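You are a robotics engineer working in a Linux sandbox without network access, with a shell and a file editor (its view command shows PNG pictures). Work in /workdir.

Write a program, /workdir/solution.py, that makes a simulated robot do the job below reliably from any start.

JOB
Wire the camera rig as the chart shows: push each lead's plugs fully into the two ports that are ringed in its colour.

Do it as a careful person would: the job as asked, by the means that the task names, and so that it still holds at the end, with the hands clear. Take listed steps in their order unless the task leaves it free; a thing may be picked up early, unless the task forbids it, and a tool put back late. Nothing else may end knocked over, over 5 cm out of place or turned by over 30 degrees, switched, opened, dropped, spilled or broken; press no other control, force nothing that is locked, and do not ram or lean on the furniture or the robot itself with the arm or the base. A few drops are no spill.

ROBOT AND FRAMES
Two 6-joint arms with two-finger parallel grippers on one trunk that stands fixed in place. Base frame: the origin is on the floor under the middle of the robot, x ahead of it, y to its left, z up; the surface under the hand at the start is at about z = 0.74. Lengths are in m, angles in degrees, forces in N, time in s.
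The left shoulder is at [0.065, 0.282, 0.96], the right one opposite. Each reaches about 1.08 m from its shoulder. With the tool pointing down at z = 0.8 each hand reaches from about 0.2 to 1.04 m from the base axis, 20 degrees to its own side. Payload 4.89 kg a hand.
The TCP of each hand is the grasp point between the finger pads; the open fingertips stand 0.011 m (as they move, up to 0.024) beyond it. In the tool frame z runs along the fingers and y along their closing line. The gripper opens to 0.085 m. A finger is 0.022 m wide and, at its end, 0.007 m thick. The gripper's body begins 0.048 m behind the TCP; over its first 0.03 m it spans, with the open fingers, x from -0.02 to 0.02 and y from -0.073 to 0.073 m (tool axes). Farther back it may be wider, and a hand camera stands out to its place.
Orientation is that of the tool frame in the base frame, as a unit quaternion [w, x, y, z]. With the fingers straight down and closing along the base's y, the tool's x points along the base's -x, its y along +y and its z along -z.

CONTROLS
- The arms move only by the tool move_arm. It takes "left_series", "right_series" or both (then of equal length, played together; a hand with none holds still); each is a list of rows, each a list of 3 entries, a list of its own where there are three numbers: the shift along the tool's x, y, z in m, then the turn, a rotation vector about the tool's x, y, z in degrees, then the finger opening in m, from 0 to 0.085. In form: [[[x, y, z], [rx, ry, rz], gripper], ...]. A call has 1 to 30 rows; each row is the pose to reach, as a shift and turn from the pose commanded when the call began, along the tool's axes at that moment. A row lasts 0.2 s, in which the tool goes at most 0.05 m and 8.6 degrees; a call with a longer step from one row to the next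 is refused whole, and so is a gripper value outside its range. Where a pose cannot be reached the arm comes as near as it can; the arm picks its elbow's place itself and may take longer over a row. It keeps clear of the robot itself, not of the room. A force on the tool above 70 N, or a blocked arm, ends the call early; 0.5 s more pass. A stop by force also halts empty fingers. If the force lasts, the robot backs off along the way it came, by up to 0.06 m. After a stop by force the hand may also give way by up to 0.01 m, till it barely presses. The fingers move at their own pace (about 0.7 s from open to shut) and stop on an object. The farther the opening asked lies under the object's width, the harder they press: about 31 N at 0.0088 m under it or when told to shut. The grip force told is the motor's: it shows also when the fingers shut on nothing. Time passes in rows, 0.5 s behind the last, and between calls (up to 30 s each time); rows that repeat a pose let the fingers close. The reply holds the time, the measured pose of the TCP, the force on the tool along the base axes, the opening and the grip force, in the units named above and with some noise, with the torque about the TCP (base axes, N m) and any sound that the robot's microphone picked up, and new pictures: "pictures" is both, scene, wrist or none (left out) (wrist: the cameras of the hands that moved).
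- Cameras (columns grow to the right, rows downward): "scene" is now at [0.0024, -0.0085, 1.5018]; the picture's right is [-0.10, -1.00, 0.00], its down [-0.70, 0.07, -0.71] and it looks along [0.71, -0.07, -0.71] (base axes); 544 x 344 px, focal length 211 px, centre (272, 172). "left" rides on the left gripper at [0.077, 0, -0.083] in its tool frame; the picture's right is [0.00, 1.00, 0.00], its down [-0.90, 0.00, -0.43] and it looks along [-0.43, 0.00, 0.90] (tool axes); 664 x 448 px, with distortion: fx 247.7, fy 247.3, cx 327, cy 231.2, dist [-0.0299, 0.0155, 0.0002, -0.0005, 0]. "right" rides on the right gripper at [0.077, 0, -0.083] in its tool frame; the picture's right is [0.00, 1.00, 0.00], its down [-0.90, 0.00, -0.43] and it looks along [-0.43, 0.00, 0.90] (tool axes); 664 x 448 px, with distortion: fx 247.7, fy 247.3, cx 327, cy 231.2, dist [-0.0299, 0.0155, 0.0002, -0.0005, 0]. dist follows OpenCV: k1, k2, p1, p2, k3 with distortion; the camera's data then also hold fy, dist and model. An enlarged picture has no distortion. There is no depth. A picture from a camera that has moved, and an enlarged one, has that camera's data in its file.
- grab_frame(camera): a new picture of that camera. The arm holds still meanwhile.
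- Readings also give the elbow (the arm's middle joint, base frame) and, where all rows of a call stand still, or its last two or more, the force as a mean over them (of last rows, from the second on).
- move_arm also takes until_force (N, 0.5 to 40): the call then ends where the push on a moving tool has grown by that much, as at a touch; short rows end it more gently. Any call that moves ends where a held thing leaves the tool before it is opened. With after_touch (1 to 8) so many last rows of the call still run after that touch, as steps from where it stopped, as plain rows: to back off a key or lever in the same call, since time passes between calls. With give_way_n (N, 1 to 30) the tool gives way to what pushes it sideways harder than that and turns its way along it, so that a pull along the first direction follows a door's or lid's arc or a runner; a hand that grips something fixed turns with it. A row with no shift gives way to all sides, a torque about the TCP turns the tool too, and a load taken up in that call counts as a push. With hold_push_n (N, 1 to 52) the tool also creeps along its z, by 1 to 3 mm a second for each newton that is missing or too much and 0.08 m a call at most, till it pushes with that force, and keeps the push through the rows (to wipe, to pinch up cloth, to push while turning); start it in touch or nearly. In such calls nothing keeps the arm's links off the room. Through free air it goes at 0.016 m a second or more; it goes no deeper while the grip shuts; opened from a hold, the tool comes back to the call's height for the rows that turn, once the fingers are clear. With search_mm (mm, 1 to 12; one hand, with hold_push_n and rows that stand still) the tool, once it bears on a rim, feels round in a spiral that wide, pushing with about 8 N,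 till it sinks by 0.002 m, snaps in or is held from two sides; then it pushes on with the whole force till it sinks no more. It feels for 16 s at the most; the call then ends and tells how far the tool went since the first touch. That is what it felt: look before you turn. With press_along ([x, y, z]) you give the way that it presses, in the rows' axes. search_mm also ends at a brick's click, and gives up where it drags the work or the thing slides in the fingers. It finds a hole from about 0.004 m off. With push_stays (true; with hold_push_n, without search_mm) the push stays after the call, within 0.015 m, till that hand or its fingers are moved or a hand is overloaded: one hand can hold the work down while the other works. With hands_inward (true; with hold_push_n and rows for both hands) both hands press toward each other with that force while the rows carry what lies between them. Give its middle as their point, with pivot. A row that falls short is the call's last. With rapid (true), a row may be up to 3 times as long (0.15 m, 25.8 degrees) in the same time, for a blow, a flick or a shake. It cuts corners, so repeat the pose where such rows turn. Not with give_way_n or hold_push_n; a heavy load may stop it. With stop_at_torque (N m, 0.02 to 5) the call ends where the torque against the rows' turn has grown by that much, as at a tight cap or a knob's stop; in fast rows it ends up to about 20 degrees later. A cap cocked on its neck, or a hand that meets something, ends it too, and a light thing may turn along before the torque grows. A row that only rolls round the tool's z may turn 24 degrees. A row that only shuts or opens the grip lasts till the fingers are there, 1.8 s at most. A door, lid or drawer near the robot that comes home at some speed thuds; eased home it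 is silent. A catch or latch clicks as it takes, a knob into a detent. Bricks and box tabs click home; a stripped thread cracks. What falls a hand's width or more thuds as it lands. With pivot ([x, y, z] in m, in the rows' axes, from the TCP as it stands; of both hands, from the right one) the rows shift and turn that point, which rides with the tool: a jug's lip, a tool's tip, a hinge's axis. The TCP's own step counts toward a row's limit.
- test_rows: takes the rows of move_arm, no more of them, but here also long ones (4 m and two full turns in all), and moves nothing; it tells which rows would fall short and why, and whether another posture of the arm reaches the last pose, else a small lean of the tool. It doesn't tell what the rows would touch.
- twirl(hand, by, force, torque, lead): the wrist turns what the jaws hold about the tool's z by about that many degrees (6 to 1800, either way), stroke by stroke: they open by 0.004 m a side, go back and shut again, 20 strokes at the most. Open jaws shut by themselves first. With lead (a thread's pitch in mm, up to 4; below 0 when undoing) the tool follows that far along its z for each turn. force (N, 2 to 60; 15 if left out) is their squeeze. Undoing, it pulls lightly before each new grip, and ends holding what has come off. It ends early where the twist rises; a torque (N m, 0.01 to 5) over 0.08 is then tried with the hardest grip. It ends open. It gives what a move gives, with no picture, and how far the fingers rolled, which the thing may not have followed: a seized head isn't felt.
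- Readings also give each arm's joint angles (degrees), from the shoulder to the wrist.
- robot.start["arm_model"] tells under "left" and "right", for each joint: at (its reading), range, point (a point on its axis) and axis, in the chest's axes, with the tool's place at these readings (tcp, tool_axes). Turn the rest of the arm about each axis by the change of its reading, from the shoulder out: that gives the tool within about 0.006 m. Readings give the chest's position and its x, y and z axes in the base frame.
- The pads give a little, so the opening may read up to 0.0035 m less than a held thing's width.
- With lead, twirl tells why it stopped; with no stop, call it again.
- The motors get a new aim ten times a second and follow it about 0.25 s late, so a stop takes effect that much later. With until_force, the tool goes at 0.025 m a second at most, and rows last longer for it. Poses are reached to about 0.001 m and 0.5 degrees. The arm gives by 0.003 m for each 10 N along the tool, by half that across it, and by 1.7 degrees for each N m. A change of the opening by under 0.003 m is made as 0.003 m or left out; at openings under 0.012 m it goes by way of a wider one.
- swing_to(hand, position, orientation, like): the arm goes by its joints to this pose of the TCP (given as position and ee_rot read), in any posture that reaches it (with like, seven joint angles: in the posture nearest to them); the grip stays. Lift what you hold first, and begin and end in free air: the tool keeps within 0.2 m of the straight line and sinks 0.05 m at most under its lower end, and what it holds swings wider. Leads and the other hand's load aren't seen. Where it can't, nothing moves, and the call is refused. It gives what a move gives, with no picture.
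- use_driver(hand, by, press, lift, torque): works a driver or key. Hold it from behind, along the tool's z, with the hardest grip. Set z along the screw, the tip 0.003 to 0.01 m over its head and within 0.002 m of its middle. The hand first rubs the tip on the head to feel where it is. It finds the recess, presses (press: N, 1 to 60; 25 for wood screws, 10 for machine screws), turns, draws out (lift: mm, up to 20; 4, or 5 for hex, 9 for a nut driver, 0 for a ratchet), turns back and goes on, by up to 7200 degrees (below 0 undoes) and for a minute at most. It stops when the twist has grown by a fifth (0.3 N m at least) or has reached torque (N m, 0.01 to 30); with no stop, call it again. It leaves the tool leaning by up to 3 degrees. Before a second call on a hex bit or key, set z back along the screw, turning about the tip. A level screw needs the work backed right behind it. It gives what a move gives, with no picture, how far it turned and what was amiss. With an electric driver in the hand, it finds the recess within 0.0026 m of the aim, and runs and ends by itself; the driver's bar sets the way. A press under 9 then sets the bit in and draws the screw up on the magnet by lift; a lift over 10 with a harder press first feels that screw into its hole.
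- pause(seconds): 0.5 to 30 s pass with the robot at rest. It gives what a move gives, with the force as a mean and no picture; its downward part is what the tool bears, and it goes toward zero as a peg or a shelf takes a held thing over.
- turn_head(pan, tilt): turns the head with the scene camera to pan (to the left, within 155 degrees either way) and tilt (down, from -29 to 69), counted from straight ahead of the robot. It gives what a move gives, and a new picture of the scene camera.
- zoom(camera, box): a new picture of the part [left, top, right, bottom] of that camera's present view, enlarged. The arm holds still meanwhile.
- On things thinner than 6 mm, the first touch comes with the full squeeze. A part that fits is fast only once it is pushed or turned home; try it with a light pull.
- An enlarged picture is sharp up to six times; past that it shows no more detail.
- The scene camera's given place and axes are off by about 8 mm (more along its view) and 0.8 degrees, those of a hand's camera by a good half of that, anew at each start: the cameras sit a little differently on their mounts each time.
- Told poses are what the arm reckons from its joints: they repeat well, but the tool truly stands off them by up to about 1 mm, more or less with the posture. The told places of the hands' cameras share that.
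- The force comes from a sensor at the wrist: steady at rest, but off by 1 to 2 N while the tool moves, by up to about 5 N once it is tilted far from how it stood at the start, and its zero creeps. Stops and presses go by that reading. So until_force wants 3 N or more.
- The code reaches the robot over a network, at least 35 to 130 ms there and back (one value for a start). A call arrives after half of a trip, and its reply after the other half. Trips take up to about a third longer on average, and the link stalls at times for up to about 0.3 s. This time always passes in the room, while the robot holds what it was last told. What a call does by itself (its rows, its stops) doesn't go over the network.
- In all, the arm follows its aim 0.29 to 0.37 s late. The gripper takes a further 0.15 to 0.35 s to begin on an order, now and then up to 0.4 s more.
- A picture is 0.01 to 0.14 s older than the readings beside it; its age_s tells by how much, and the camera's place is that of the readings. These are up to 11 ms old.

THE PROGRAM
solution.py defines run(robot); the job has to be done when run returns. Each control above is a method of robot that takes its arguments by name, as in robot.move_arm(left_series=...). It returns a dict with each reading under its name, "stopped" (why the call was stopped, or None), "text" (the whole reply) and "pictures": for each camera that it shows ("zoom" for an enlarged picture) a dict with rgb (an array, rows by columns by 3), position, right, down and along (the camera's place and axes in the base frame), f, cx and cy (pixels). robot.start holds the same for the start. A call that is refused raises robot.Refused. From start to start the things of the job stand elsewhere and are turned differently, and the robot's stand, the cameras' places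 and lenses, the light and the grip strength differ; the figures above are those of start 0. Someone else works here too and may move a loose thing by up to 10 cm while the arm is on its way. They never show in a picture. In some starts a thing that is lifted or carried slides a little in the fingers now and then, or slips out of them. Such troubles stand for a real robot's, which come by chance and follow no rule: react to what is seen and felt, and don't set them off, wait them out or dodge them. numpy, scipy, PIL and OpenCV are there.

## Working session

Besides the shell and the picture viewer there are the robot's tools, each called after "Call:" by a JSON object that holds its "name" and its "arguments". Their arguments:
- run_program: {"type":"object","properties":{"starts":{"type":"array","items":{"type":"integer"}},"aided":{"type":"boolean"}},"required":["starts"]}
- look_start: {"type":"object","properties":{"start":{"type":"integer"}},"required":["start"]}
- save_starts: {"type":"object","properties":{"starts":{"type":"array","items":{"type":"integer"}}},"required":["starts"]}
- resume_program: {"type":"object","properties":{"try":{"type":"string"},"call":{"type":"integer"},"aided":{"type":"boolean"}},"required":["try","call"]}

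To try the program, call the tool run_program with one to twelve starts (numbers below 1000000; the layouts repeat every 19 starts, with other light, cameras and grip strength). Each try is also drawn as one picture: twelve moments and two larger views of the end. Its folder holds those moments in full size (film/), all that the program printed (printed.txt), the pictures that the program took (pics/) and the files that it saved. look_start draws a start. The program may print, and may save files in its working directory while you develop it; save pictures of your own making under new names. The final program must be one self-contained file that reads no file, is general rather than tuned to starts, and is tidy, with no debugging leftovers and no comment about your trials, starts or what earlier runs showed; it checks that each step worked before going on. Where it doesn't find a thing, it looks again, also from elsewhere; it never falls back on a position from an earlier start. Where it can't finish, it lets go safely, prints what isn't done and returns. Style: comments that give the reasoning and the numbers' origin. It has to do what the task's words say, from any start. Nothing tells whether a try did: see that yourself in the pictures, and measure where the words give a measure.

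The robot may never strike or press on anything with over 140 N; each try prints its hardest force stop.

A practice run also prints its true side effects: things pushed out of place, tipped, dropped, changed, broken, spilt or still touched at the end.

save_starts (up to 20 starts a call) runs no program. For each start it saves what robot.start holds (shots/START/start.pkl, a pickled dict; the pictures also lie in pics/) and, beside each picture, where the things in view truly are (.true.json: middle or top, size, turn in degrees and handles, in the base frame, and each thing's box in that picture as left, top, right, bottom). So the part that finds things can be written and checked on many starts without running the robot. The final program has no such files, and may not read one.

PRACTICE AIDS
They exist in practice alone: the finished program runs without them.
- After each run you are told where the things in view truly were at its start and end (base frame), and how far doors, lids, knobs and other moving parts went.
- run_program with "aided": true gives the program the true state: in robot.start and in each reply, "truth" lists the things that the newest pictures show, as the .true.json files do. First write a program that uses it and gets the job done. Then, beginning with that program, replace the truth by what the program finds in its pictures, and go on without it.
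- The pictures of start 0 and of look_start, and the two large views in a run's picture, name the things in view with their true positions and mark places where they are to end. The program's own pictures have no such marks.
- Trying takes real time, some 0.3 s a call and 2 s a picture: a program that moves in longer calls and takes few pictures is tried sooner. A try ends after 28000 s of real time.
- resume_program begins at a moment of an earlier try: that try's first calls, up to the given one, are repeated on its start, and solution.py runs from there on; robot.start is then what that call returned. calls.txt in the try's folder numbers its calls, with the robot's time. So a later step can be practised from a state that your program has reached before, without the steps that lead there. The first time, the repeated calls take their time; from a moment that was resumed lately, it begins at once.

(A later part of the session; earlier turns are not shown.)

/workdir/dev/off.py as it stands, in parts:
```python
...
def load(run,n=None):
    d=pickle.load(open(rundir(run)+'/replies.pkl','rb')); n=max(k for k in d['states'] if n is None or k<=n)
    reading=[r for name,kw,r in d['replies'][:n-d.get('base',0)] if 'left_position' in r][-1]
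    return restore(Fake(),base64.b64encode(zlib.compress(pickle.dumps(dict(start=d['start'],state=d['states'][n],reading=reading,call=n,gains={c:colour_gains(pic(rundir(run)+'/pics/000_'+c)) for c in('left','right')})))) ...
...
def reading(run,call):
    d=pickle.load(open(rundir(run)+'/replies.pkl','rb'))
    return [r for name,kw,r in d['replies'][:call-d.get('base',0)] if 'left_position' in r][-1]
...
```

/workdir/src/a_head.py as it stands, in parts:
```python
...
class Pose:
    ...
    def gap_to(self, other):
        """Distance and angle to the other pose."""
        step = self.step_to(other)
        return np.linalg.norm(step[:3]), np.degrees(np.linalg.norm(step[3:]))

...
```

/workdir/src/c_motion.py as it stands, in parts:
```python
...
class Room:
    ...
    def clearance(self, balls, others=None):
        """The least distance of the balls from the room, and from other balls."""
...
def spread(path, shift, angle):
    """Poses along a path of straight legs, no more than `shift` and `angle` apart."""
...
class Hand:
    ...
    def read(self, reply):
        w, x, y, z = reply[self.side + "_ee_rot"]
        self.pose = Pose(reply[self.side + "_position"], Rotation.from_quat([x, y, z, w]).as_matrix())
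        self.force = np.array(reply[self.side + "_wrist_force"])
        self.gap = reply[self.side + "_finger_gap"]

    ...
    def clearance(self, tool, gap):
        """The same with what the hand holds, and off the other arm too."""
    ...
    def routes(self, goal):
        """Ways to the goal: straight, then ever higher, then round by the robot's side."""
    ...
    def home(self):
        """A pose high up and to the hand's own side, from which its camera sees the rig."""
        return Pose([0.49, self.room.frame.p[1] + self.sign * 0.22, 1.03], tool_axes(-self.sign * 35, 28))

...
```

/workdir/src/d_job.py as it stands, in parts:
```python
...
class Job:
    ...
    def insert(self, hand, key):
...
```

```bash
cd /workdir && grep -n -v "push left" runs/046_start2048/log.txt | cut -c1-220 | sed -n 1,200p | awk -F'#' '{n=$2+0; if (n>=440) print}' | head -120
```

```text
108: 640.6 #441 DONE ('orange', 'hub')
109: 646.3 #445 lying purple left mid [0.694  0.2936 0.7432] rig [ 12. 233.] tail -33 pitch -15 roll 0 share 0.91
110: 646.3 #445 any grasp (40, 24, np.float64(0.27)) least depth 0.27
111: 651.3 #447 lying2 purple mid [0.6928 0.2939 0.7448] rig [ 11. 234.] tail -34 pitch -12 roll 0 share 0.86
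112: 651.3 #447 any grasp (-40, 24, np.float64(0.19)) least depth 0.19
113: 651.3 #447 spot mid [0.642  0.3004 0.7502] rig [-40. 240.] tail -35 pitch -0 roll 0 15
114: 653.2 #448 SETBACK the hub's purple plug the hand has no clear way
115: 656.2 #450 SETBACK the hub's purple plug the hand has no clear way
116: 659.1 #452 SETBACK the hub's purple plug the hand has no clear way
117: 662.0 #454 SETBACK the hub's purple plug the hand has no clear way
118: 665.0 #456 SETBACK the hub's red plug the hand has no clear way
119: 668.0 #458 SETBACK the hub's red plug the hand has no clear way
120: 669.7 #459 SETBACK the hub's red plug the hand has no clear way
121: 669.7 #459 SETBACK the hub's red plug the hand has no clear way
122: 675.7 #461 find 9.2 [0. 0. 0.]
123: 675.7 #461 register [8] 8 rig mm/deg [-0.46  0.3   0.07] nudges [-0.  -0.2  0.1  0.3 -0.  -0. ]
124: 678.5 #463 find 9.4 [0. 0. 0.]
125: 678.5 #463 register [11] 11 rig mm/deg [ 0.43 -0.14 -0.05] nudges [-0.   0.3 -0.1  0.3  0.2  0.5]
126: 683.5 #466 find 8.9 [0. 0. 0.]
127: 683.5 #466 register [9] 9 rig mm/deg [0.07 0.1  0.03] nudges [ 0.   0.5 -0.1  0.1  0.   0.1]
128: 686.4 #468 find 9.0 [ 0. -1.  0.]
129: 686.4 #468 register [11] 11 rig mm/deg [ 0.18  0.74 -0.07] nudges [ 0.   0.6 -0.2 -0.4  0.2  0.5]
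130: 686.4 #468 standing ('purple', 'device') out -0.1 share 3.15 of 4
131: 686.4 #468 standing ('red', 'device') out -0.2 share 3.04 of 4
132: 686.4 #468 standing ('blue', 'device') out -0.1 share 2.82 of 4
133: 686.4 #468 standing ('orange', 'device') out -0.3 share 3.13 of 4
134: 686.4 #468 standing ('orange', 'hub') out -0.2 share 3.86 of 4
135: 686.4 #468 standing ('yellow', 'device') out 0.2 share 2.91 of 4
136: 686.4 #468 standing ('green', 'hub') out 0.0 share 3.28 of 4
137: 686.4 #468 standing ('green', 'device') out -0.2 share 2.86 of 4
138: 686.4 #468 standing ('blue', 'hub') out -0.1 share 3.28 of 4
139: 691.3 #470 find 9.1 [0. 0. 0.]
140: 691.3 #470 register [10] 10 rig mm/deg [-0.25  0.38  0.08] nudges [-0.   0.2 -0.1  0.8  0.2  0.3]
141: 694.1 #473 lying yellow left mid [0.687  0.3167 0.7522] rig [  5. 256.] tail -21 pitch -2 roll 0 share 1.00
142: 694.1 #473 any grasp (-40, 10, np.float64(2.19)) least depth 1.34
143: 696.9 #475 lying2 yellow mid [0.6872 0.3165 0.7509] rig [  5. 256.] tail -21 pitch -0 roll 1 share 0.98
144: 696.9 #475 any grasp None least depth 1.28
145: 700.9 #477    call left 5 stopped in row 5 (left hand): the force on the tool changed by as much [] F [0.3 0.4 1.4] gap 0.0
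146: 704.1 #479 rake short 4.7 way [ 0.36  0.93 -0.  ] [0.5 0.  0.2]
147: 707.2 #483 lying yellow left mid [0.6872 0.3168 0.7522] rig [  5. 256.] tail -21 pitch -2 roll 0 share 1.00
148: 707.2 #483 any grasp (-40, 10, np.float64(2.06)) least depth 1.31
149: 710.0 #485 lying2 yellow mid [0.6875 0.3165 0.7505] rig [  6. 256.] tail -21 pitch -0 roll 1 share 1.00
150: 710.0 #485 any grasp (-40, 10, np.float64(2.12)) least depth 1.29
151: 710.0 #485 spot mid [0.6424 0.3604 0.7502] rig [-40. 300.] tail -35 pitch -0 roll 0 15
152: 714.5 #488    call left 5 stopped in row 4 (left hand): the force on the tool changed by as much [] F [ 1.5 -0.6  1.5] gap 0.0189
153: 715.7 #489    call left 5 stopped in row 3 (left hand): the force on the tool changed by as much [] F [ 1.9 -0.5  0.9] gap 0.0189
154: 715.7 #489 descent short 10.0 miss [ 0.1  0.2 10. ] z 15.8 [ 1.9 -0.5  0.9]
155: 717.0 #490 SETBACK the hub's yellow plug the fingers met something over the plug
156: 722.0 #494 find 9.1 [0. 0. 0.]
157: 722.0 #494 register [11] 10 rig mm/deg [ 0.15  0.16 -0.03] nudges [-0.  -0.1  0.   0.3  0.6  0.8]
158: 724.8 #497 lying yellow left mid [0.6873 0.3168 0.7524] rig [  5. 256.] tail -21 pitch -2 roll 0 share 1.00
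159: 724.8 #497 any grasp (40, 16, np.float64(2.93)) least depth 1.31
160: 727.2 #499 lying2 yellow mid [0.6881 0.3157 0.751 ] rig [  6. 255.] tail -21 pitch -3 roll 0 share 0.96
161: 727.2 #499 any grasp None least depth 1.43
162: 731.4 #501    call left 5 stopped in row 5 (left hand): the force on the tool changed by as much [] F [ 0.7 -0.2  1.2] gap 0.0
163: 734.7 #503 rake short 4.8 way [ 0.36  0.93 -0.  ] [0.7 0.1 0. ]
164: 737.8 #507 lying yellow left mid [0.6874 0.3167 0.751 ] rig [  5. 256.] tail -19 pitch -29 roll 2 share 0.95
165: 737.8 #507 any grasp (40, 24, np.float64(1.53)) least depth 1.51
166: 739.7 #509 lying2 yellow mid [0.6875 0.3164 0.752 ] rig [  5. 256.] tail -21 pitch -2 roll 0 share 1.00
167: 739.7 #509 any grasp (-40, 24, np.float64(3.11)) least depth 1.27
168: 739.7 #509 spot mid [0.6422 0.3204 0.7502] rig [-40. 259.] tail -31 pitch -0 roll 0 15
169: 745.4 #512    call left 5 stopped in row 4 (left hand): the force on the tool changed by as much [] F [ 2.  -0.2  1.7] gap 0.0189
170: 746.5 #513    call left 4 stopped in row 3 (left hand): the force on the tool changed by as much [] F [ 1.8 -0.6 -0.3] gap 0.0189
171: 746.5 #513 descent short 6.7 miss [ 0.1 -0.6  6.7] z 14.3 [ 1.8 -0.6 -0.3]
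172: 747.9 #514 SETBACK the hub's yellow plug the fingers met something over the plug
173: 751.6 #517 find 9.1 [0. 0. 0.]
174: 751.6 #517 register [11] 11 rig mm/deg [-0.06 -0.11  0.  ] nudges [ 0.   0.3 -0.2  0.5  0.4  0.6]
175: 754.5 #520 lying yellow left mid [0.6877 0.3166 0.7516] rig [  6. 256.] tail -21 pitch -3 roll 0 share 1.00
176: 754.5 #520 any grasp (40, 24, np.float64(2.06)) least depth 1.05
177: 757.0 #522 lying2 yellow mid [0.6882 0.3159 0.7507] rig [  6. 255.] tail -21 pitch -3 roll 0 share 0.98
178: 757.0 #522 any grasp None least depth 0.80
179: 761.0 #524    call left 5 stopped in row 5 (left hand): the force on the tool changed by as much [] F [0.  0.2 1.1] gap 0.0
180: 764.3 #526 rake short 5.0 way [ 0.36  0.93 -0.  ] [ 0.6 -0.2  0.4]
181: 767.4 #530 lying yellow left mid [0.6876 0.3162 0.7513] rig [  5. 256.] tail -21 pitch -3 roll 0 share 1.00
182: 767.4 #530 any grasp (40, 24, np.float64(2.2)) least depth 1.17
183: 769.9 #532 lying2 yellow mid [0.6883 0.3158 0.7505] rig [  6. 255.] tail -21 pitch -3 roll 0 share 0.98
184: 769.9 #532 any grasp (40, 24, np.float64(2.22)) least depth 1.24
185: 769.9 #532 spot mid [0.6424 0.3604 0.7502] rig [-40. 300.] tail -35 pitch -0 roll 0 15
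186: 774.9 #535    call left 5 stopped in row 5 (left hand): the force on the tool changed by as much [] F [0.3 0.6 1.9] gap 0.0192
187: 774.9 #535 descent short 1.4 miss [ 0.7 -0.3  1.4] z 7.8 [0.3 0.6 1.9]
188: 783.0 #540    call left 6 stopped in row 6 (left hand): the force on the tool changed by as much [] F [ 0.2 -0.6  1.1] gap 0.0115
189: 783.0 #540 put down short 4.6
190: 788.2 #545 lying yellow left mid [0.6494 0.3555 0.752 ] rig [-33. 295.] tail -42 pitch 1 roll 0 share 1.00
191: 788.2 #545 any grasp (0, 14, np.float64(0.0)) least depth 0.00
192: 790.7 #547 lying2 yellow mid [0.6493 0.3555 0.7516] rig [-33. 295.] tail -42 pitch 0 roll 0 share 1.00
193: 790.7 #547 any grasp (0, 14, np.float64(0.0)) least depth 0.00
194: 790.7 #547 spot mid [0.6424 0.3604 0.7502] rig [-40. 300.] tail -35 pitch -0 roll 0 15
195: 795.7 #550 descent short -2.8 miss [ 0.4 -0.1 -2.8] z 4.1 [0.9 0.5 0.6]
196: 803.0 #555    call left 6 stopped in row 6 (left hand): the force on the tool changed by as much [] F [1.1 0.3 1.3] gap 0.012
197: 803.0 #555 put down short 5.5
198: 807.7 #560 lying yellow left mid [0.6453 0.3538 0.7521] rig [-37. 293.] tail -40 pitch 1 roll 0 share 1.00
199: 807.7 #560 any grasp (0, 14, np.float64(0.0)) least depth 0.00
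200: 810.2 #562 lying2 yellow mid [0.6451 0.3537 0.7512] rig [-37. 293.] tail -40 pitch 0 roll 0 share 1.00
201: 810.2 #562 any grasp (0, 14, np.float64(0.0)) least depth 0.00
202: 810.2 #562 spot mid [0.6424 0.3604 0.7502] rig [-40. 300.] tail -35 pitch -0 roll 0 15
203: 815.4 #565 descent short -2.4 miss [ 0.5 -0.  -2.4] z 4.1 [0.8 0.2 1.7]
204: 822.5 #570    call left 6 stopped in row 6 (left hand): the force on the tool changed by as much [] F [1.1 0.1 1.2] gap 0.012
205: 822.5 #570 put down short 4.9
206: 825.1 #572 SETBACK the hub's yellow plug the plug does not come to lie so that it can be taken
```

```bash
cd /workdir && cat src/b_vision.py
```

```text
# ---------------------------------------------------------------- pictures

def sample(image, uv):
    """Bilinear values of a picture at an array of pixels; zero outside it."""
    flat = np.clip(uv.reshape(-1, 2), -9, 9999).astype(np.float32)
    padded = np.zeros((len(flat) // 1024 * 1024 + 1024, 2), np.float32)     # remap wants a 2D map
    padded[:len(flat)] = flat
    values = cv2.remap(image, padded.reshape(-1, 1024, 2), None, cv2.INTER_LINEAR)
    return values.reshape(-1, *image.shape[2:])[:len(flat)].reshape(uv.shape[:-1] + image.shape[2:])


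def camera_pose(picture):
    axes = np.stack([picture["right"], picture["down"], picture["along"]], 1)
    return Pose(picture["position"], Rotation.from_matrix(axes).as_matrix())


def colour_gains(picture):
    """The gains that take out a camera's colour cast, from a picture of the table.

    Whatever the cast, the mat is the least red of the large things, and fills over an eighth.
    """
    pixels = cv2.blur(picture["rgb"].astype(np.float32), (5, 5)).reshape(-1, 3)
    pixels = pixels[pixels.min(1) > 40]
    tints = pixels / pixels[:, 1:2]
    rough = np.median(tints[tints[:, 0] < np.percentile(tints[:, 0], 12)], 0)
    mat = np.median(tints[np.linalg.norm(tints / rough - 1, axis=1) < 0.08], 0)
    return (MAT_COLOUR / mat).astype(np.float32)


class View:
    """A picture without distortion, and where it was taken from."""

    def __init__(self, picture, camera, gains, mount_error):
        self.camera = camera
        self.rgb = picture["rgb"].astype(np.float32) / 255
        true = np.where(self.rgb > 0.99, 1, np.minimum(self.rgb * gains, 1))    # burnt out stays so
        self.hsv = cv2.cvtColor(cv2.GaussianBlur(true, (0, 0), 0.6), cv2.COLOR_RGB2HSV)
        self.told = camera_pose(picture)
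        self.pose = self.told @ mount_error
        self.f = picture["f"]
        self.centre = np.array([picture["cx"], picture["cy"]]) - 0.5    # to pixel indices
        self.size = np.array(self.rgb.shape[1::-1])
        self.masks = {}

    def project(self, points, pose=None):
        seen = (pose or self.pose).local(points)
        return seen[..., :2] / np.maximum(seen[..., 2:], 1e-3) * self.f + self.centre

    def rays(self, uv):
        flat = (np.asarray(uv) - self.centre) / self.f
        return unit(np.concatenate([flat, np.ones_like(flat[..., :1])], -1) @ self.pose.R.T)

    def at_height(self, uv, z):
        rays = self.rays(uv)
        return self.pose.p + rays * (z - self.pose.p[2]) / np.minimum(rays[..., 2:], -1e-3)

    def pixels_per_m(self, point):
        return self.f / self.pose.local(point)[2]

    def shows(self, uv, margin=0):
        return np.all((uv > margin) & (uv < self.size - 1 - margin), -1)

    def mask(self, colour, pale=False):
        """Where the picture has the colour; with `pale`, down to a saturation of 0.2."""
        if (colour, pale) not in self.masks:
            low, high, saturation = COLOURS.get(colour, MAT)
            hue, sat, value = np.moveaxis(self.hsv, -1, 0)
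            # Black parts have a random hue, so some absolute colourfulness is asked for too; less of
            # the mat, which is dull in a shadow.
            vivid = (sat > (0.2 if pale else saturation)) & (sat * value > (0.06 if colour in COLOURS else 0.025))
            fits = vivid & ((hue - low) % 360 <= high - low)
            self.masks[colour, pale] = fits.astype(np.float32)
        return self.masks[colour, pale]

    def without(self, image, solids):
        """The image with zeros where it shows the solids, each given by its corners."""
        image = image.copy()
        for points in solids:
            if self.pose.local(points)[:, 2].min() > 0.02:
                hull = cv2.convexHull(np.round(self.project(points)).astype(np.int32))
                cv2.fillConvexPoly(image, hull, 0)
        return image

    def from_above(self, image, middle, reach, cell):
        """The image laid on the level plane through `middle`, and the place of each cell."""
        steps = np.arange(-reach, reach, cell)
        grid = middle + np.stack(np.meshgrid(steps, steps, [0.0], indexing="ij"), -1)[:, :, 0]
        return sample(image, self.project(grid)), grid

    def edges(self, mask, uv, normals, reach):
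        """Where the mask's colour ends along each outward normal, within `reach` pixels of uv."""
        steps = np.arange(-np.ceil(reach) - 3, np.ceil(reach) + 3.1, 0.5)
        inside = sample(mask, uv[:, None] + steps[:, None] * normals[:, None])
        sums = np.cumsum(inside, 1)
        drop = (2 * sums[:, 6:-6] - sums[:, :-12] - sums[:, 12:]) / 6      # 3 px before - after
        best = np.argmax(drop - 0.2 * np.abs(steps[6:-6]) / reach, 1)
        rough = uv + (steps[6:-6][best] + 0.25)[:, None] * normals
        # The mask's border depends on its thresholds. The true edge lies where the blur has mixed
        # the colours of both sides equally; the sum of the inner colour's shares finds that place.
        across = np.arange(-3.5, 3.6, 0.5)
        profile = sample(self.rgb, rough[:, None] + across[:, None] * normals[:, None])
        inner, outer = profile[:, :2].mean(1), profile[:, -2:].mean(1)
        contrast = np.maximum(np.sum((inner - outer) ** 2, 1), 1e-6)
        share = np.einsum("nkc,nc->nk", profile - outer[:, None], inner - outer) / contrast[:, None]
        offset = np.clip(share, 0, 1).sum(1) * 0.5 - 3.75
        found = (drop[np.arange(len(uv)), best] > 0.7) & self.shows(rough, 4)
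        return rough + offset[:, None] * normals, found


# ---------------------------------------------------------------- the rig

def ring_blobs(view, z):
    """Colour and middle of each blob that would be a round ring if it lay at height z."""
    blobs = []
    for colour in COLOURS:
        mask = cv2.morphologyEx(view.mask(colour).astype(np.uint8), cv2.MORPH_CLOSE, np.ones((3, 3)))
        for contour in cv2.findContours(mask, cv2.RETR_EXTERNAL, cv2.CHAIN_APPROX_NONE)[0]:
            if len(contour) < 16:
                continue
            flat = view.at_height(contour[:, 0], z)[:, :2].astype(np.float32)
            middle, sides, _ = cv2.minAreaRect(flat)
            filled = cv2.contourArea(flat) > 0.6 * sides[0] * sides[1]      # a disc fills 0.79
            if filled and 1.35 * RING_RADIUS < min(sides) and max(sides) < 2.8 * RING_RADIUS:
                blobs.append((colour, np.array([*middle, z])))
    return blobs


def ring_rows(blobs):
    """The hub's and the devices' rings among the blobs, by (colour, row), or None.

    Of each colour the hub's ring is the nearest to the robot and the device's the next: the
    chart's dots lie behind both. Both rows have to come out straight.
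    """
    if not blobs:
        return None
    middle = np.median([point for _, point in blobs], 0)
    rings = {}
    for colour in COLOURS:
        points = [p for c, p in blobs if c == colour and np.linalg.norm(p - middle) < 0.25]
        if len(points) < 2:
            return None
        rings[colour, "hub"], rings[colour, "device"] = sorted(points, key=lambda p: p[0])[:2]
    for row in ("hub", "device"):
        points = np.array([rings[colour, row][:2] for colour in COLOURS])
        if np.linalg.svd(points - points.mean(0))[1][1] > 0.03:
            return None
    return rings


def ring_likeness(view, colour, guess, reach):
    """How much each place within `reach` of `guess` looks like a ring's middle, and those places."""
    radii = np.hypot(*np.mgrid[-19:20, -19:20]) * 0.001
    inside = (radii > 0.008) & (radii < RING_RADIUS - 0.0005)      # the port itself is dark
    outside = (radii > RING_RADIUS + 0.001) & (radii < 0.019)
    flat, grid = view.from_above(view.mask(colour), guess, reach + 0.019, 0.001)
    scores = cv2.filter2D(flat, -1, inside / inside.sum() - outside / outside.sum())
    return scores[19:-19, 19:-19], grid[19:-19, 19:-19]


def ring_middle(view, colour, guess, reach):
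    """The pixel at the middle of the ring within `reach` of `guess`; None if it does not show."""
    scores, grid = ring_likeness(view, colour, guess, reach)
    if scores.max() < 0.3:
        return None
    middle = grid[np.unravel_index(scores.argmax(), scores.shape)]
    pixel, scale = view.project(middle), view.pixels_per_m(middle)
    rim = view.project(middle + circle(RING_RADIUS, 40)) - pixel
    along = unit(np.roll(rim, -1, 0) - np.roll(rim, 1, 0))
    normals = along[:, ::-1] * [1, -1]
    normals *= np.sign(np.sum(normals * rim))
    seen, found = view.edges(view.mask(colour), pixel + rim, normals, max(2, 0.0025 * scale))
    # Shift and size are fitted to the rim; what plugs and cords hide of it is weighed out. The
    # size has to be free, since blur and colour cast swell or shrink a ring by about 1 %.
    terms = np.c_[normals, np.sum(normals * rim, 1)][found]
    offsets = np.sum(normals * (seen - pixel - rim), 1)[found]
    noise, step = max(0.25, 0.00012 * scale), np.zeros(3)
    for slack in (8, 4, 2, 1, 1, 1):
        weights = 1 / (1 + ((offsets - terms @ step) / (noise * slack)) ** 2)
        step = np.linalg.solve((terms.T * weights) @ terms + np.diag([1e-6, 1e-6, (noise / 0.01) ** 2]),
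                               (terms.T * weights) @ offsets)
    return pixel + step[:2] if np.sum(np.abs(offsets - terms @ step) < 2 * noise) >= 22 else None


class Rig:
    """Where the rig stands, where its ports are on it, and in which of them a plug may stand."""

    # Told tool poses are off by a few tenths of a mm with the posture, so each view is allowed a
    # nudge of its own. The cameras' mounting errors are those that the task names.
    NUDGE = np.r_[[0.0004] * 3, np.radians([0.05] * 3)]
    MOUNT = np.r_[[0.005] * 3, np.radians([0.6] * 3)]
    SIGHT = 0.0001      # how well a ring's middle is seen

    def __init__(self, rings):
        self.plugged = set()
        self.set_rings(rings)

    def set_rings(self, rings):
        hub = np.array([rings[colour, "hub"] for colour in COLOURS])
        along = np.linalg.svd(hub[:, :2] - hub[:, :2].mean(0))[2][0]
        self.pose = Pose(hub.mean(0), turn(UP, heading(along * np.sign(along[1])) - 90))
        self.ports = {key: self.pose.local(point) for key, point in rings.items()}

    def port(self, key):
        return self.pose.place(self.ports[key])

    def home(self, key, yaw=0):
        """The pose of a plug that is home in the port, turned by `yaw` about its axis."""
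        return Pose(self.port(key), self.pose.R @ turn(UP, yaw) @ TOOL_DOWN)

    def rings(self):
        return self.pose.place(list(self.ports.values()))

    def table(self):
        return self.pose.p[2] - HUB_HEIGHT

    def sightings(self, view, reach):
        """The numbers of the rings that a view shows, their pixels, and a pixel's weight."""
        rings = self.rings()
        pixels = [ring_middle(view, key[0], ring, reach) if view.shows(view.project(ring)) else None
                  for key, ring in zip(self.ports, rings)]
        numbers = np.array([n for n, pixel in enumerate(pixels) if pixel is not None], int)
        weights = view.pose.local(rings[numbers])[:, 2:] / (view.f * self.SIGHT)
        return numbers, np.reshape([pixels[n] for n in numbers], (-1, 2)), weights

    @staticmethod
    def adjust(views, sightings, unpack, count):
        """Fit `count` unknowns of spread 1, which `unpack` turns into rings and camera poses."""
        def misfit(x, shares):
            rings, poses = unpack(x)
            errors = np.concatenate([
                (view.project(rings[numbers], pose) - pixels) * weights
                for view, pose, (numbers, pixels, weights) in zip(views, poses, sightings)])
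            return np.r_[x, (errors * shares).ravel()]

        x, shares = np.zeros(count), 0.1
        for slack in (10, 3, 3):            # false sightings lose their weight from round to round
            x = least_squares(misfit, x, args=(shares,), method="lm").x
            errors = np.linalg.norm(misfit(x, 1)[count:].reshape(-1, 2), axis=1)
            shares = 1 / np.sqrt(1 + (errors[:, None] / slack) ** 2)
        return x, errors < 4

    def calibrate(self, views):
        """Fit the rings and each camera's mounting error to views from several sides."""
        cameras = sorted({view.camera for view in views})
        for reach in (0.04, 0.005):
            sightings = [self.sightings(view, reach) for view in views]
            start = self.rings()
            first_nudge = start.size + 6 * len(cameras)

            def mounts(x):
                return dict(zip(cameras, x[start.size:first_nudge].reshape(-1, 6) * self.MOUNT))

            def unpack(x):
                mount, nudges = mounts(x), x[first_nudge:].reshape(-1, 6) * self.NUDGE
                return start + x[:start.size].reshape(-1, 3) * 0.03, [
                    view.told @ Pose.of(mount[view.camera] + nudge) for view, nudge in zip(views, nudges)]

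            x, good = self.adjust(views, sightings, unpack, first_nudge + 6 * len(views))
            rings, poses = unpack(x)
            self.set_rings(dict(zip(self.ports, rings)))
            for view, pose in zip(views, poses):
                view.pose = pose
        counts = np.bincount(np.concatenate([s[0] for s in sightings])[good], minlength=len(self.ports))
        note("calibrate", counts, [len(s[0]) for s in sightings], good.mean(), "nudges", np.abs(x[first_nudge:]).max().round(1), {c: np.r_[m[:3] * 1000, np.degrees(m[3:])].round(2) for c, m in mounts(x).items()})  #DEV
        if counts.min() < 3 or good.mean() < 0.85 or np.abs(x[first_nudge:]).max() > 4.5:
            raise Setback("the views of the rings do not agree")
        return {camera: Pose.of(mount) for camera, mount in mounts(x).items()}

    def register(self, views):
        """Fit the rig's place, and a nudge for each view, to the rings. True if they fit."""
        sightings = [self.sightings(view, 0.015) for view in views]
        local = np.array(list(self.ports.values()))
        if len({number for numbers, _, _ in sightings for number in numbers}) < 2:
            return False

        def stand(x):
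            return self.pose @ Pose.of([x[0] * 0.01, x[1] * 0.01, 0, 0, 0, x[2] * 0.05])

        def unpack(x):
            nudges = x[3:].reshape(-1, 6) * self.NUDGE
            return stand(x).place(local), [v.pose @ Pose.of(nudge) for v, nudge in zip(views, nudges)]

        x, good = self.adjust(views, sightings, unpack, 3 + 6 * len(views))
        note("register", [len(s[0]) for s in sightings], int(good.sum()), "rig mm/deg", (x[:3] * [10, 10, 2.86]).round(2), "nudges", x[3:].round(1))  #DEV
        if good.sum() < 2 or good.mean() < 0.6 or np.abs(x[3:]).max() > 5:
            return False
        for view, pose in zip(views, unpack(x)[1]):
            view.pose = pose
        self.pose = stand(x)
        return True

    def find(self, view):
        """Find the rig, though it be 0.15 m off and turned by 40 degrees. True if it shows.

        Each shift and turn is tried, for the one at which the most rings look like rings.
< truncated lines 298-305 >
...if total.max() > most:
                cell = np.unravel_index(total.argmax(), total.shape)
                self.pose, most = turned.shifted([cell[0] / 1000 - 0.15, cell[1] / 1000 - 0.15, 0]), total.max()
        note("find %.1f" % most, (before.step_to(self.pose) * [1000, 1000, 0, 0, 0, 57.3])[[0, 1, 5]].round(1))  #DEV
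        self.most = most  #DEV
        if most > 2.5 and self.register([view]):
            return True
        self.pose = before
        return False


# ---------------------------------------------------------------- the plugs

class Plug:
    """The shape of a colour's plugs.

    In a plug's frame the origin is the middle of the face that meets the port, z runs along
    the tip and y across the wider side.
    """

    def __init__(self, colour):
        self.colour = colour
        self.width, self.thickness, tip_width, self.tip = PLUGS[colour]
        self.flat = self.width > self.thickness
        if self.flat:                       # a box whose edges are rounded by 1.5 mm
            size = np.array([self.thickness, self.width, BODY])
            ball = unit(np.array([d for d in itertools.product((-1, 0, 1), repeat=3) if any(d)]))
            body = (around(-UP * BODY / 2, size / 2 - 0.0015)[:, None] + ball * 0.0015).reshape(-1, 3)
            tip = around(UP * self.tip / 2, np.array([0.0045, tip_width, self.tip]) / 2)
        else:
            body = np.r_[circle(self.width / 2, 32), circle(self.width / 2, 32) - BODY * UP]
            tip = np.r_[circle(tip_width / 2, 12), circle(tip_width / 2, 12) + self.tip * UP]
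        boot = np.r_[circle(0.004, 16) - BODY * UP, circle(0.00275, 16) - (BODY + BOOT) * UP]
        self.parts = [body, boot, tip]
        # A flat pattern (along, across) for the rough search: what is coloured, and what is not.
        side = self.width / 2 + (0.0035 if self.flat else 0.0025)
        self.coloured = np.array(
            [(s, t) for s in np.linspace(-0.002, 0.002 - BODY, 6) for t in (-0.004, 0, 0.004)]
            + [(-BODY - s, 0) for s in (0.002, 0.004, 0.006, 0.008, 0.010, 0.012)])
        self.plain = np.array(
            [(s, t) for s in np.linspace(-0.002, 0.002 - BODY, 6) for t in (-side, side)]
            + [(s, t) for s in (0.004, 0.007) for t in (-0.004, 0, 0.004)]
            + [(-BODY - s, t) for s in (0.005, 0.008) for t in (-0.006, 0.006)])

    @staticmethod
    def frame(face, axis, across):
        across = unit(across - axis * (across @ axis))
        return Pose(face, np.c_[np.cross(across, axis), across, axis])

    def mask(self, view):
        """Where a view has this colour. A flat face may mirror a lamp, and is then pale all over."""
        return view.mask(self.colour, pale=self.flat)

    def likeness(self, views, faces, axes, hand=None):
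        """For each guess, how well the pattern fits the colour: 1 at best, 0 for no likeness."""
        total = 0
        for view in views:
            sides = unit(np.cross(axes, faces - view.pose.p))
            shares = []
            for pattern in (self.coloured, self.plain):
                points = (faces[:, None] + pattern[:, :1] * axes[:, None]
                          + pattern[:, 1:] * sides[:, None])
                values = sample(self.mask(view), view.project(points))
                free = ~hand.hides(view, points) if hand else np.ones(values.shape)
                shares.append((values * free).sum(1) / np.maximum(free.sum(1), len(pattern) / 2))
            total = total + shares[0] - shares[1]
        return total / len(views)

    def search(self, views, middles, axes, hand=None, fixed=np.zeros(3)):
        """The best of the guesses at the body's middle and axis, improved by random steps that
        have no part along `fixed`. Gives the face's middle and the axis."""
        dice = np.random.default_rng(0)
        for spread in (1.0, 0.7, 0.45, 0.3, 0.15, 0):
            scores = self.likeness(views, middles + axes * BODY / 2, axes, hand)
            kept = np.repeat(np.argsort(-scores)[:30], 30)
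            steps = dice.normal(size=(2, len(kept), 3)) * spread
            steps -= (steps @ fixed)[..., None] * fixed
            steps[:, ::30] = 0
            middles, axes = middles[kept] + steps[0] * 0.002, unit(axes[kept] + steps[1] * 0.15)
        return middles[0] + axes[0] * BODY / 2, axes[0]

    def outline(self, view, pose, hand, floor):
        """Points of the body's and the boot's silhouette that should show, and their normals."""
        corners = [view.project(pose.place(part)).astype(np.float32) for part in self.parts]
        hulls = [cv2.convexHull(uv, returnPoints=False)[:, 0] for uv in corners]
        scale = view.pixels_per_m(pose.p)
        points, normals = [], []
        for number in (0, 1):
            ring = np.r_[hulls[number], hulls[number][:1]]
            uv, solid = corners[number][ring], self.parts[number][ring]
            run = np.r_[0, np.cumsum(np.linalg.norm(np.diff(uv, axis=0), axis=1))]
            stops = np.arange(0, run[-1], 0.001 * scale)
            on_part = np.stack([np.interp(stops, run, column) for column in solid.T], 1)
            pixels = view.project(pose.place(on_part))
            ahead, behind = unit(np.roll(pixels, -1, 0) - pixels), unit(pixels - np.roll(pixels, 1, 0))
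            outward = unit(ahead + behind)[:, ::-1] * [1, -1]
            outward *= np.sign(np.sum(outward * (pixels - pixels.mean(0))))
            # Corners are blurred, the cord leaves the boot's end, and the parts cover each other.
            keep = (np.sum(ahead * behind, 1) > 0.8) & (on_part[:, 2] > 0.001 - BODY - BOOT)
            for other in [1 - number] + [2] * int(pose.local(view.pose.p)[2] > 0):
                hull = corners[other][hulls[other]]
                keep &= [cv2.pointPolygonTest(hull, tuple(p), True) < -0.0006 * scale for p in pixels]
            keep &= view.shows(pixels, 4) & (pose.place(on_part)[:, 2] > floor)
            if hand and view.camera == hand.side:       # its sides are lost among the pads
                keep &= (on_part[:, 2] > -0.002) & (np.abs(outward[:, 0]) < 0.5)
            elif hand:
                keep &= ~hand.hides(view, pose.place(on_part))
            points.append(on_part[keep])
            normals.append(outward[keep])
        return np.concatenate(points), np.concatenate(normals)

    def fit(self, views, pose, freedom, hand=None, slack=0.0, floor=0.0):
        """Fit the pose to the edges in the views; also gives the share of each outline that fits.

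        The rows of `freedom` are the steps that the pose may take, each of a likely size. The
        first view may be off against the others by about `slack`. Edges under the height `floor`
        are left out.
        """
        slacks = np.r_[slack * views[0].pixels_per_m(pose.p), np.zeros(len(views) - 1)]
        shift = np.zeros(2)
        for reach in (0.003, 0.0018, 0.001, 0.0007):
            marks, counts = [], []
            for view, off in zip(views, slacks):
                points, normals = self.outline(view, pose, hand, floor)
                scale = view.pixels_per_m(pose.p)
                seen, found = view.edges(self.mask(view), view.project(pose.place(points)) + off * shift,
                                         normals, max(2, reach * scale))
                marks.append((points[found], seen[found], normals[found] / (scale * 0.0002)))
                counts.append(len(points))
            if sum(len(points) for points, _, _ in marks) < 6:
                return pose, np.zeros(len(views))

            def errors(x):
                moved = pose @ Pose.of(x[2:] @ freedom)
                return np.concatenate([
                    np.sum((view.project(moved.place(points)) + off * x[:2] - seen) * normals, 1)
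                    for view, off, (points, seen, normals) in zip(views, slacks, marks)])

            def misfit(x):                  # Cauchy's loss, so that false edges count for little
                size = max(1, reach / 0.0008)
                scaled = errors(x) / size
                return np.r_[x[:2] * 2, x[2:], size * np.sign(scaled) * np.sqrt(np.log1p(scaled ** 2))]

            x = least_squares(misfit, np.r_[shift, np.zeros(len(freedom))], max_nfev=15).x
            good = np.abs(errors(x)) < 2
            pose, shift = pose @ Pose.of(x[2:] @ freedom), x[:2]
        good = np.split(good, np.cumsum([len(points) for points, _, _ in marks])[:-1])
        self.last = marks, good, counts  #DEV
        return pose, np.array([g.sum() for g in good]) / np.maximum(counts, 25)

    def fit_held(self, views, hand, held):
        """The pose of the plug between the pads, where it was last known to be `held`.

        The first view is the holding hand's own. The plug may have slid and swivelled, but only
        in the pads' plane, and that shows in the other views, which are from the side.
        """
        closing = hand.tool.R[:, 1]
        tool = hand.tool.shifted(hand.middle(views[0]) * closing)
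        dice, count = np.random.default_rng(0), 4000
        spread = dice.choice([0.15, 0.4, 1], (count, 1)) * [1, 0, 1]
        middles = held.place(-UP * BODY / 2) * [1, 0, 1] + dice.normal(size=(count, 3)) * spread * 0.008
        axes = unit(held.R[:, 2] + dice.normal(size=(count, 3)) * spread * 0.6)
        found = self.search(views, tool.place(middles), axes @ tool.R.T, hand, closing)
        fits = []                           # a cord in front can mislead the search, hence two starts
        for face, axis in (found, (tool.place(held.p * [1, 0, 1]), tool.R @ held.R[:, 2])):
            pose = self.frame(face, axis, closing if abs(held.R[1, 1]) > 0.7 else np.cross(closing, axis))
            across = closing @ pose.R
            freedom = np.array([[*np.cross(across, UP) * 0.004, 0, 0, 0], [*UP * 0.004, 0, 0, 0],
                                [0, 0, 0, *across * 0.15]])
            fits.append(self.fit(views, pose, freedom, hand))
        pose, shares = max(fits, key=lambda fit: fit[1].sum())
        return pose, shares[1:].sum()

    def fit_lying(self, views, middle, table):
        """The pose of a loose plug that the first view shows in the direction of `middle`."""
        dice, count = np.random.default_rng(0), 12000
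        # Most lie level on the table or a tray; some lie higher, or lean on something.
        raised = dice.random(count) < 0.5
        heights = table + np.where(raised, dice.uniform(0.006, 0.06, count), 0.009)
        ray = middle - views[0].pose.p
        middles = views[0].pose.p + np.outer((heights - views[0].pose.p[2]) / ray[2], ray)
        middles[:, :2] += dice.normal(size=(count, 2)) * 0.003
        yaws = dice.uniform(0, 2 * np.pi, count)
        axes = unit(np.c_[np.cos(yaws), np.sin(yaws), raised * dice.normal(size=count) * 0.6])
        face, axis = self.search(views, middles, axes)
        level = self.frame(face, axis, np.cross(UP, axis))
        rolls = (0, 90, 45, 135) if self.flat else (0,)
        freedom = np.diag([0.004] * 3 + [0.15, 0.15, 0.3])[:6 if self.flat else 5]
        slack = 0.0007 * (len(views) > 1)           # two postures of the arm agree to about that
        fits = [self.fit(views, level @ Pose(R=turn(UP, roll)), freedom, slack=slack) for roll in rolls]
        pose, shares = max(fits, key=lambda fit: fit[1].sum())
        return pose, shares.min()

    def fit_standing(self, views, home):
        """How far a plug stands out of its port, and how many outlines' worth of edges say so."""
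        views = [view for view in views if view.shows(view.project(home.p + UP * BODY), 20)]
        if not views:
            return 0, 0
        freedom = np.diag([0.0001, 0.0001, 0.002, 0.003, 0.003, 0.01])
        # The body's lower end is left out: the ring's edge, of the same colour, would be taken for it.
        fits = [self.fit(views, home.shifted(UP * out), freedom, floor=home.p[2] + out + 0.003)
                for out in np.arange(0, self.tip, 0.003)]
        pose, shares = max(fits, key=lambda fit: fit[1].sum())
        # Blur swells a plug: one that is home is seen 0.4 mm out, a flat one 0.9 mm.
        return pose.p[2] - home.p[2] - (0.0009 if self.flat else 0.0004), shares.sum()

    def blobs(self, view, middle, reach, hidden):
        """Middles of the blobs near `middle` that are as thick as a body, the likeliest first.

        What lies behind the `hidden` solids is left out.
        """
        flat, grid = view.from_above(view.without(self.mask(view), hidden), middle, reach, 0.001)
        disc = cv2.getStructuringElement(cv2.MORPH_ELLIPSE, (8, 8))      # a cord is 4 mm thick
        thick = cv2.morphologyEx((flat > 0.5).astype(np.uint8), cv2.MORPH_OPEN, disc)
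        count, labels = cv2.connectedComponents(thick)
        body_area, blobs = self.width * BODY * 1e6, []
        for label in range(1, count):
            cells = grid[labels == label]
            if 0.25 * body_area < len(cells) < 3.5 * body_area:
                blobs.append((abs(np.log(len(cells) / body_area)), cells.mean(0)))
        return [point for _, point in sorted(blobs, key=lambda blob: blob[0])]


class Fingers:
    """Two fingers as they stand: where their own camera sees them, and what they hide."""

    def __init__(self, side, tool, gap):
        self.side, self.tool, self.gap = side, tool, gap

    def middle(self, view):
        """How far along the closing line their own camera sees their plane of symmetry.

        The plug's own edges do not serve for this, because the pads mirror its colour.
        """
        step, half = 0.00005, round((self.gap / 2 + 0.009) / 0.00005)
        across = np.arange(-half - 40, half + 41) * step
        points = [[(PAD_X, y, z) for y in across] for z in np.arange(0.004, 0.021, 0.0005)]
        strip = cv2.GaussianBlur(sample(view.rgb, view.project(self.tool.place(points))), (0, 0), 3)
        edges = np.sqrt(np.linalg.norm(np.gradient(strip, axis=1), axis=2)).mean(0)
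        windows = [edges[n:n + 2 * half + 1] for n in range(81)]
        self.scores = [np.corrcoef(window, window[::-1])[0, 1] for window in windows]  #DEV
        return (np.argmax([np.corrcoef(window, window[::-1])[0, 1] for window in windows]) - 40) * step

    def hides(self, view, points):
        if view.camera == self.side:        # a hand's own camera looks along the gap
            return np.zeros(points.shape[:-1], bool)
        eye, points = self.tool.local(view.pose.p), self.tool.local(points)
        hidden = np.zeros(points.shape[:-1], bool)
        # Through both faces of the nearer finger: its corners are rounded by 3 mm, and 1.2 mm
        # more are left for the blur.
        core = np.array([PAD_X, PAD_Z]) - 0.003
        for depth in (0.0, 0.007):
            y = np.sign(eye[1]) * (self.gap / 2 + depth)
            met = points + (eye - points) * ((y - points[..., 1:2]) / (eye[1] - points[..., 1:2]))
            hidden |= box_distance(met[..., ::2], [-core[0], -1], core) < 0.0042
        return hidden
```

```bash
cd /workdir && cat dev/off.py; ls dev; sed -n 200,330p runs/046_start2048/log.txt | grep -v "push left" | cut -c1-200 | head -70
```

```text
"""offline helpers: job=load(run,call); view(job,run,num,side)"""
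import sys,pickle,time,glob,os,json,zlib,base64
__name__="replay"
src=''.join(open(f).read() for f in sorted(glob.glob('/workdir/src/[a-e]_*.py')))+open('/workdir/dev/hooks.py').read()
exec(compile(src,'src','exec'))
np.set_printoptions(precision=4,suppress=True,linewidth=200)
from PIL import Image
class Fake:
    start=None; Refused=Exception
def rundir(n): return glob.glob("/workdir/runs/%03d_*"%n)[0] if isinstance(n,int) else "/workdir/runs/%03d_start%d"%n
def load(run,n=None):
    d=pickle.load(open(rundir(run)+'/replies.pkl','rb')); n=max(k for k in d['states'] if n is None or k<=n)
    reading=[r for name,kw,r in d['replies'][:n-d.get('base',0)] if 'left_position' in r][-1]
    return restore(Fake(),base64.b64encode(zlib.compress(pickle.dumps(dict(start=d['start'],state=d['states'][n],reading=reading,call=n,gains={c:colour_gains(pic(rundir(run)+'/pics/000_'+c)) for c in('left','right')})))))
def pic(f):
    d=json.load(open(f+'.json')); d['rgb']=np.array(Image.open(f+'.png').convert('RGB')); return d
def view(job,run,num,side):
    return View(pic(rundir(run)+'/pics/%03d_zoom'%num),side,job.hands[side=='right'].gains,job.hands[side=='right'].mount_error)
def zooms(run):
    """call number -> (picture number, camera)"""
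    d=pickle.load(open(rundir(run)+'/replies.pkl','rb')); fs=sorted(int(os.path.basename(f).split('_')[0]) for f in glob.glob(rundir(run)+'/pics/*_zoom.png'))
    cs=[(i+1+d.get('base',0),kw['camera']) for i,(name,kw,r) in enumerate(d['replies']) if name=='zoom']
    return {c:(f,cam) for (c,cam),f in zip(cs,fs[-len(cs):])}
def at(job,run,call):
    f,cam=zooms(run)[call]; return view(job,run,f,cam)
def showclutter(cl,table,pts=None,k=4):
    im=cv2.applyColorMap(np.clip((cl.tops-table)/0.02*255,0,255).astype(np.uint8),cv2.COLORMAP_VIRIDIS); im=cv2.resize(im,None,fx=k,fy=k,interpolation=0)
    if pts is not None:
        for p in pts:
            if p[2]<table+0.012: cv2.circle(im,tuple((((p[:2]-cl.corner)/0.001+.5)*k)[::-1].astype(int)),1,(0,0,255),-1)
    return im
def draw(plug,views,pose,out,size=400,reach=.032):
    k=len(views)-len(plug.last[0])
    for v,(pts,seen,n),g in zip(views,[([],[],[])]*k+plug.last[0],[[]]*k+plug.last[1]):
        im=(v.rgb*255).astype(np.uint8).copy(); im=cv2.resize(im,None,fx=3,fy=3)
        for part in plug.parts:
            cv2.polylines(im,[cv2.convexHull((v.project(pose.place(part))*3+1).round().astype(np.int32))],True,(255,255,255),1)
        for s,ok in zip(seen,g): cv2.circle(im,tuple((s*3+1).round().astype(int)),2,(0,0,0) if ok else (255,0,0),-1)
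        c=v.project(pose.place(-UP*.010))*3; r=int(v.pixels_per_m(pose.p)*reach*3)
        out.append(cv2.resize(cv2.getRectSubPix(im,(2*r,2*r),tuple(c.astype(float))),(size,size),interpolation=cv2.INTER_AREA))
def sheet(out,cols,f='/workdir/dev/m1.png'):
    while len(out)%cols: out.append(out[0]*0)
    cv2.imwrite(f,np.vstack([np.hstack(out[i:i+cols]) for i in range(0,len(out),cols)])[...,::-1])
def reading(run,call):
    d=pickle.load(open(rundir(run)+'/replies.pkl','rb'))
    return [r for name,kw,r in d['replies'][:call-d.get('base',0)] if 'left_position' in r][-1]
def resight(job,R,call,side,colour,out,flat=True,tilt=45,sides=None):
    h=job.hands[side=='right']; plug=job.plugs[colour]; h.read(reading(R,call))
    views=[at(job,R,call)]+[at(job,R,c) for c in (sides or [call-1])]; job.rig.register(views)
    tool=views[0].told@h.mount.inverse()
    held=Grasp(plug,plug.frame(np.zeros(3),np.array([-1.,0,0]),np.array([0,1.,0]) if flat else UP),tilt,0.02).held
    pose,share=plug.fit_held(views,Fingers(side,tool,h.gap),held); hd=tool.inverse()@pose
    print(call,'share %.2f'%share,'tip in tool',(hd.place(UP*plug.tip)*1000).round(2),'angle %.1f'%np.degrees(np.arctan2(hd.R[2,2],hd.R[0,2])),'spare %.1f'%(spare(hd)*1000))
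    draw(plug,views,pose,out); return pose,views
base.py
c2.pkl
cal0.pkl
calls.py
col.py
col2.py
col3.py
col4.py
col5.py
cross.py
dim.py
drops.py
e1.py
e2.py
e3.py
e4.py
e5.py
ed.py
hid.py
hooks.py
lag.py
last.py
loops.py
m1.png
m1.py
m2.png
m2.py
m3.py
m4.py
m5.py
m6.py
m7.py
mont.py
near.py
obs.pkl
off.py
offs.py
pushes.py
replay.py
rigm.py
seq.py
sheet.py
stand.py
sum.py
t1.py
t10.py
t2.py
t3.py
t4.py
t5.py
t6.py
t7.py
t8.py
t9.py
t_vis.py
tally.py
wall.py
 810.2 #562 lying2 yellow mid [0.6451 0.3537 0.7512] rig [-37. 293.] tail -40 pitch 0 roll 0 share 1.00
 810.2 #562 any grasp (0, 14, np.float64(0.0)) least depth 0.00
 810.2 #562 spot mid [0.6424 0.3604 0.7502] rig [-40. 300.] tail -35 pitch -0 roll 0 15
 815.4 #565 descent short -2.4 miss [ 0.5 -0.  -2.4] z 4.1 [0.8 0.2 1.7]
 822.5 #570    call left 6 stopped in row 6 (left hand): the force on the tool changed by as much [] F [1.1 0.1 1.2] gap 0.012
 822.5 #570 put down short 4.9
 825.1 #572 SETBACK the hub's yellow plug the plug does not come to lie so that it can be taken
 830.0 #576 find 9.1 [0. 0. 0.]
 830.0 #576 register [11] 11 rig mm/deg [-0.22  0.18  0.02] nudges [-0.  -0.   0.   0.6  0.4  0.5]
 832.9 #579 lying purple left mid [0.6874 0.2913 0.7523] rig [  6. 230.] tail -28 pitch -5 roll 0 share 0.96
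 832.9 #579 any grasp (20, 4, np.float64(0.0)) least depth 0.00
 835.1 #581 lying2 purple mid [0.6879 0.291  0.7512] rig [  6. 230.] tail -28 pitch -7 roll 0 share 0.96
 835.1 #581 any grasp (20, 4, np.float64(0.0)) least depth 0.00
 835.1 #581 spot mid [0.642  0.3004 0.7502] rig [-40. 239.] tail -35 pitch -0 roll 0 15
 840.6 #584    call left 5 stopped in row 5 (left hand): the force on the tool changed by as much [] F [0.1 0.  0.9] gap 0.0184
 840.6 #584 descent short -1.3 miss [ 0.5 -0.7 -1.3] z 4.8 [0.1 0.  0.9]
 848.4 #589    call left 6 stopped in row 6 (left hand): the force on the tool changed by as much [] F [ 0.2 -0.3  0.5] gap 0.0115
 848.4 #589 put down short 4.0
 853.2 #594 lying purple left mid [0.6423 0.299  0.7501] rig [-39. 238.] tail -34 pitch -13 roll 1 share 0.99
 853.2 #594 ready grasp tilt 50 back 20.0 spare 5.1 depth 0.00
 855.8 #596 lying2 purple mid [0.6415 0.2994 0.7511] rig [-40. 238.] tail -35 pitch -6 roll 0 share 0.95
 855.8 #596 ready grasp tilt 50 back 20.0 spare 5.1 depth 0.00
 860.6 #599 descent short -3.0 miss [-0.  -0.2 -3. ] z 4.1 [ 0.2 -1.   0.3]
 864.5 #603 find 8.7 [ 0. -1.  0.]
 864.5 #603 register [11] 11 rig mm/deg [0.27 0.87 0.  ] nudges [-0.   0.2 -0.1 -0.8  0.7  1. ]
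 866.8 #604   feel 0.7
 868.6 #605   feel 0.2
 870.4 #606   feel 0.5
 872.2 #607   feel 0.4
 874.0 #608   feel 0.9
 875.9 #609   feel 0.7
 888.8 #610   feel 0.8
 892.9 #614 register [4, 8] 12 rig mm/deg [-0.23 -0.42 -0.04] nudges [-0.   0.6  0.8 -0.2 -0.2  0.3  0.9  1.1 -0.7 -0.5  1.   0.4]
 892.9 #614 sight ('purple', 'hub') share 0.97 moved in hand [ 0.3 -0.2 -0.1] [-0.  3. -0.] y -0.2 spare 4.4
 903.0 #621    call left 3  ['heard: snap'] F [ 1.4 -2.7 13.7] gap 0.012
 907.0 #624 DONE ('purple', 'hub')
 913.0 #628 lying red right mid [ 0.7025 -0.1786  0.748 ] rig [  23. -239.] tail 34 pitch -8 roll 0 share 1.00
 913.0 #628 ready grasp tilt 45 back 21.0 spare 5.4 depth 0.00
 915.6 #630 lying2 red mid [ 0.7015 -0.1795  0.7497] rig [  22. -240.] tail 34 pitch -6 roll 1 share 0.99
 915.6 #630 ready grasp tilt 45 back 21.0 spare 5.4 depth 0.00
 920.6 #633    call right 5 stopped in row 5 (right hand): the force on the tool changed by as muc [] F [-0.8  0.5 -1. ] gap 0.0189
 920.6 #633 descent short -1.6 miss [ 0.1  0.  -1.6] z 4.3 [-0.8  0.5 -1. ]
 924.6 #637 find 8.7 [0. 0. 0.]
 924.6 #637 register [11] 11 rig mm/deg [-0.15  0.47  0.03] nudges [ 0.   0.3 -0.2  0.5  0.3  0.4]
 927.1 #638   feel 1.0
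 929.0 #639   feel 1.2
 931.0 #640   feel 0.7
 932.9 #641   feel 1.2
 934.9 #642   feel 0.5
 936.8 #643   feel 1.3
 942.7 #644   feel 1.0
 947.1 #648 register [3, 3] 6 rig mm/deg [ 0.09 -0.49 -0.08] nudges [-0.4  0.1  0.1 -0.  -0.2  0.2 -0.  -0.3 -0.4  0.2  0.1 -0.1]
 947.1 #648 sight ('red', 'hub') share 1.00 moved in hand [ 2.3  0.2 -0.7] [0.  4.2 0. ] y 0.2 spare 4.2
 957.0 #655    call right 3  ['heard: snap'] F [-2.9 -4.7 19.2] gap 0.012
 961.2 #658 DONE ('red', 'hub')
 966.4 #661 find 8.9 [0. 0. 0.]
 966.4 #661 register [7] 7 rig mm/deg [-0.42  0.11  0.11] nudges [-0.  -0.   0.   0.6  0.   0.1]
 969.2 #663 find 9.5 [0. 0. 0.]
 969.2 #663 register [11] 11 rig mm/deg [ 0.48 -0.28 -0.02] nudges [ 0.   0.6 -0.2  0.  -0.  -0.1]
 974.0 #666 find 8.7 [0. 0. 0.]
 974.0 #666 register [9] 9 rig mm/deg [ 0.4   0.24 -0.01] nudges [ 0.   0.5 -0.1  0.4  0.2  0.7]
 976.9 #668 find 8.9 [-1. -1.  0.]
 976.9 #668 register [11] 11 rig mm/deg [ 1.27  0.94 -0.05] nudges [ 0.   0.5 -0.2 -0.8  0.3  0.7]
 976.9 #668 standing ('purple', 'device') out 0.3 share 2.20 of 4
 976.9 #668 standing ('red', 'device') out -0.4 share 2.24 of 4
 976.9 #668 standing ('red', 'hub') out -0.3 share 3.37 of 4
 976.9 #668 standing ('blue', 'device') out -0.1 share 2.28 of 4
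 976.9 #668 standing ('orange', 'device') out -0.2 share 3.21 of 4
 976.9 #668 standing ('orange', 'hub') out -0.3 share 3.16 of 4
 976.9 #668 standing ('yellow', 'device') out 0.3 share 2.39 of 4
```

```bash
cd /workdir && cat > /tmp/t1.py <<'EOF'
import sys; sys.path.insert(0,'/workdir/dev')
from off import *
R=(46,2048)
job=load(R,450)
for c in (443,446,449,459):
    r=reading(R,c); print(c,r['left_position'],r['left_ee_rot'],r['left_joint angles'])
h=job.hands[0]
for hh in job.hands: hh.read(reading(R,450)); hh.aim=hh.pose
print(h.aim.R, h.aim.gap_to(h.home()))
print('start',h.clearance(h.aim,FULLY_OPEN),'goal',h.clearance(h.home(),FULLY_OPEN))
for path in h.routes(h.home()):
    cl=[h.clearance(p,FULLY_OPEN) for p in spread([h.aim,*path],0.015,5)]
    print(len(cl),np.round(np.array(cl)*1000).astype(int)[:40])
EOF
python3 /tmp/t1.py
```

```text
Traceback (most recent call last):
  File "/tmp/t1.py", line 4, in <module>
    job=load(R,450)
  File "/workdir/dev/off.py", line 14, in load
    return restore(Fake(),base64.b64encode(zlib.compress(pickle.dumps(dict(start=d['start'],state=d['states'][n],reading=reading,call=n,gains={c:colour_gains(pic(rundir(run)+'/pics/000_'+c)) for c in('left','right')})))))
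                                                                                                                                                              ~~~^^^^^^^^^^^^^^^^^^^^^^^^^^^^
  File "/workdir/dev/off.py", line 16, in pic
    d=json.load(open(f+'.json')); d['rgb']=np.array(Image.open(f+'.png').convert('RGB')); return d
                ~~~~^^^^^^^^^^^
FileNotFoundError: [Errno 2] No such file or directory: '/workdir/runs/046_start2048/pics/000_left.json'
```

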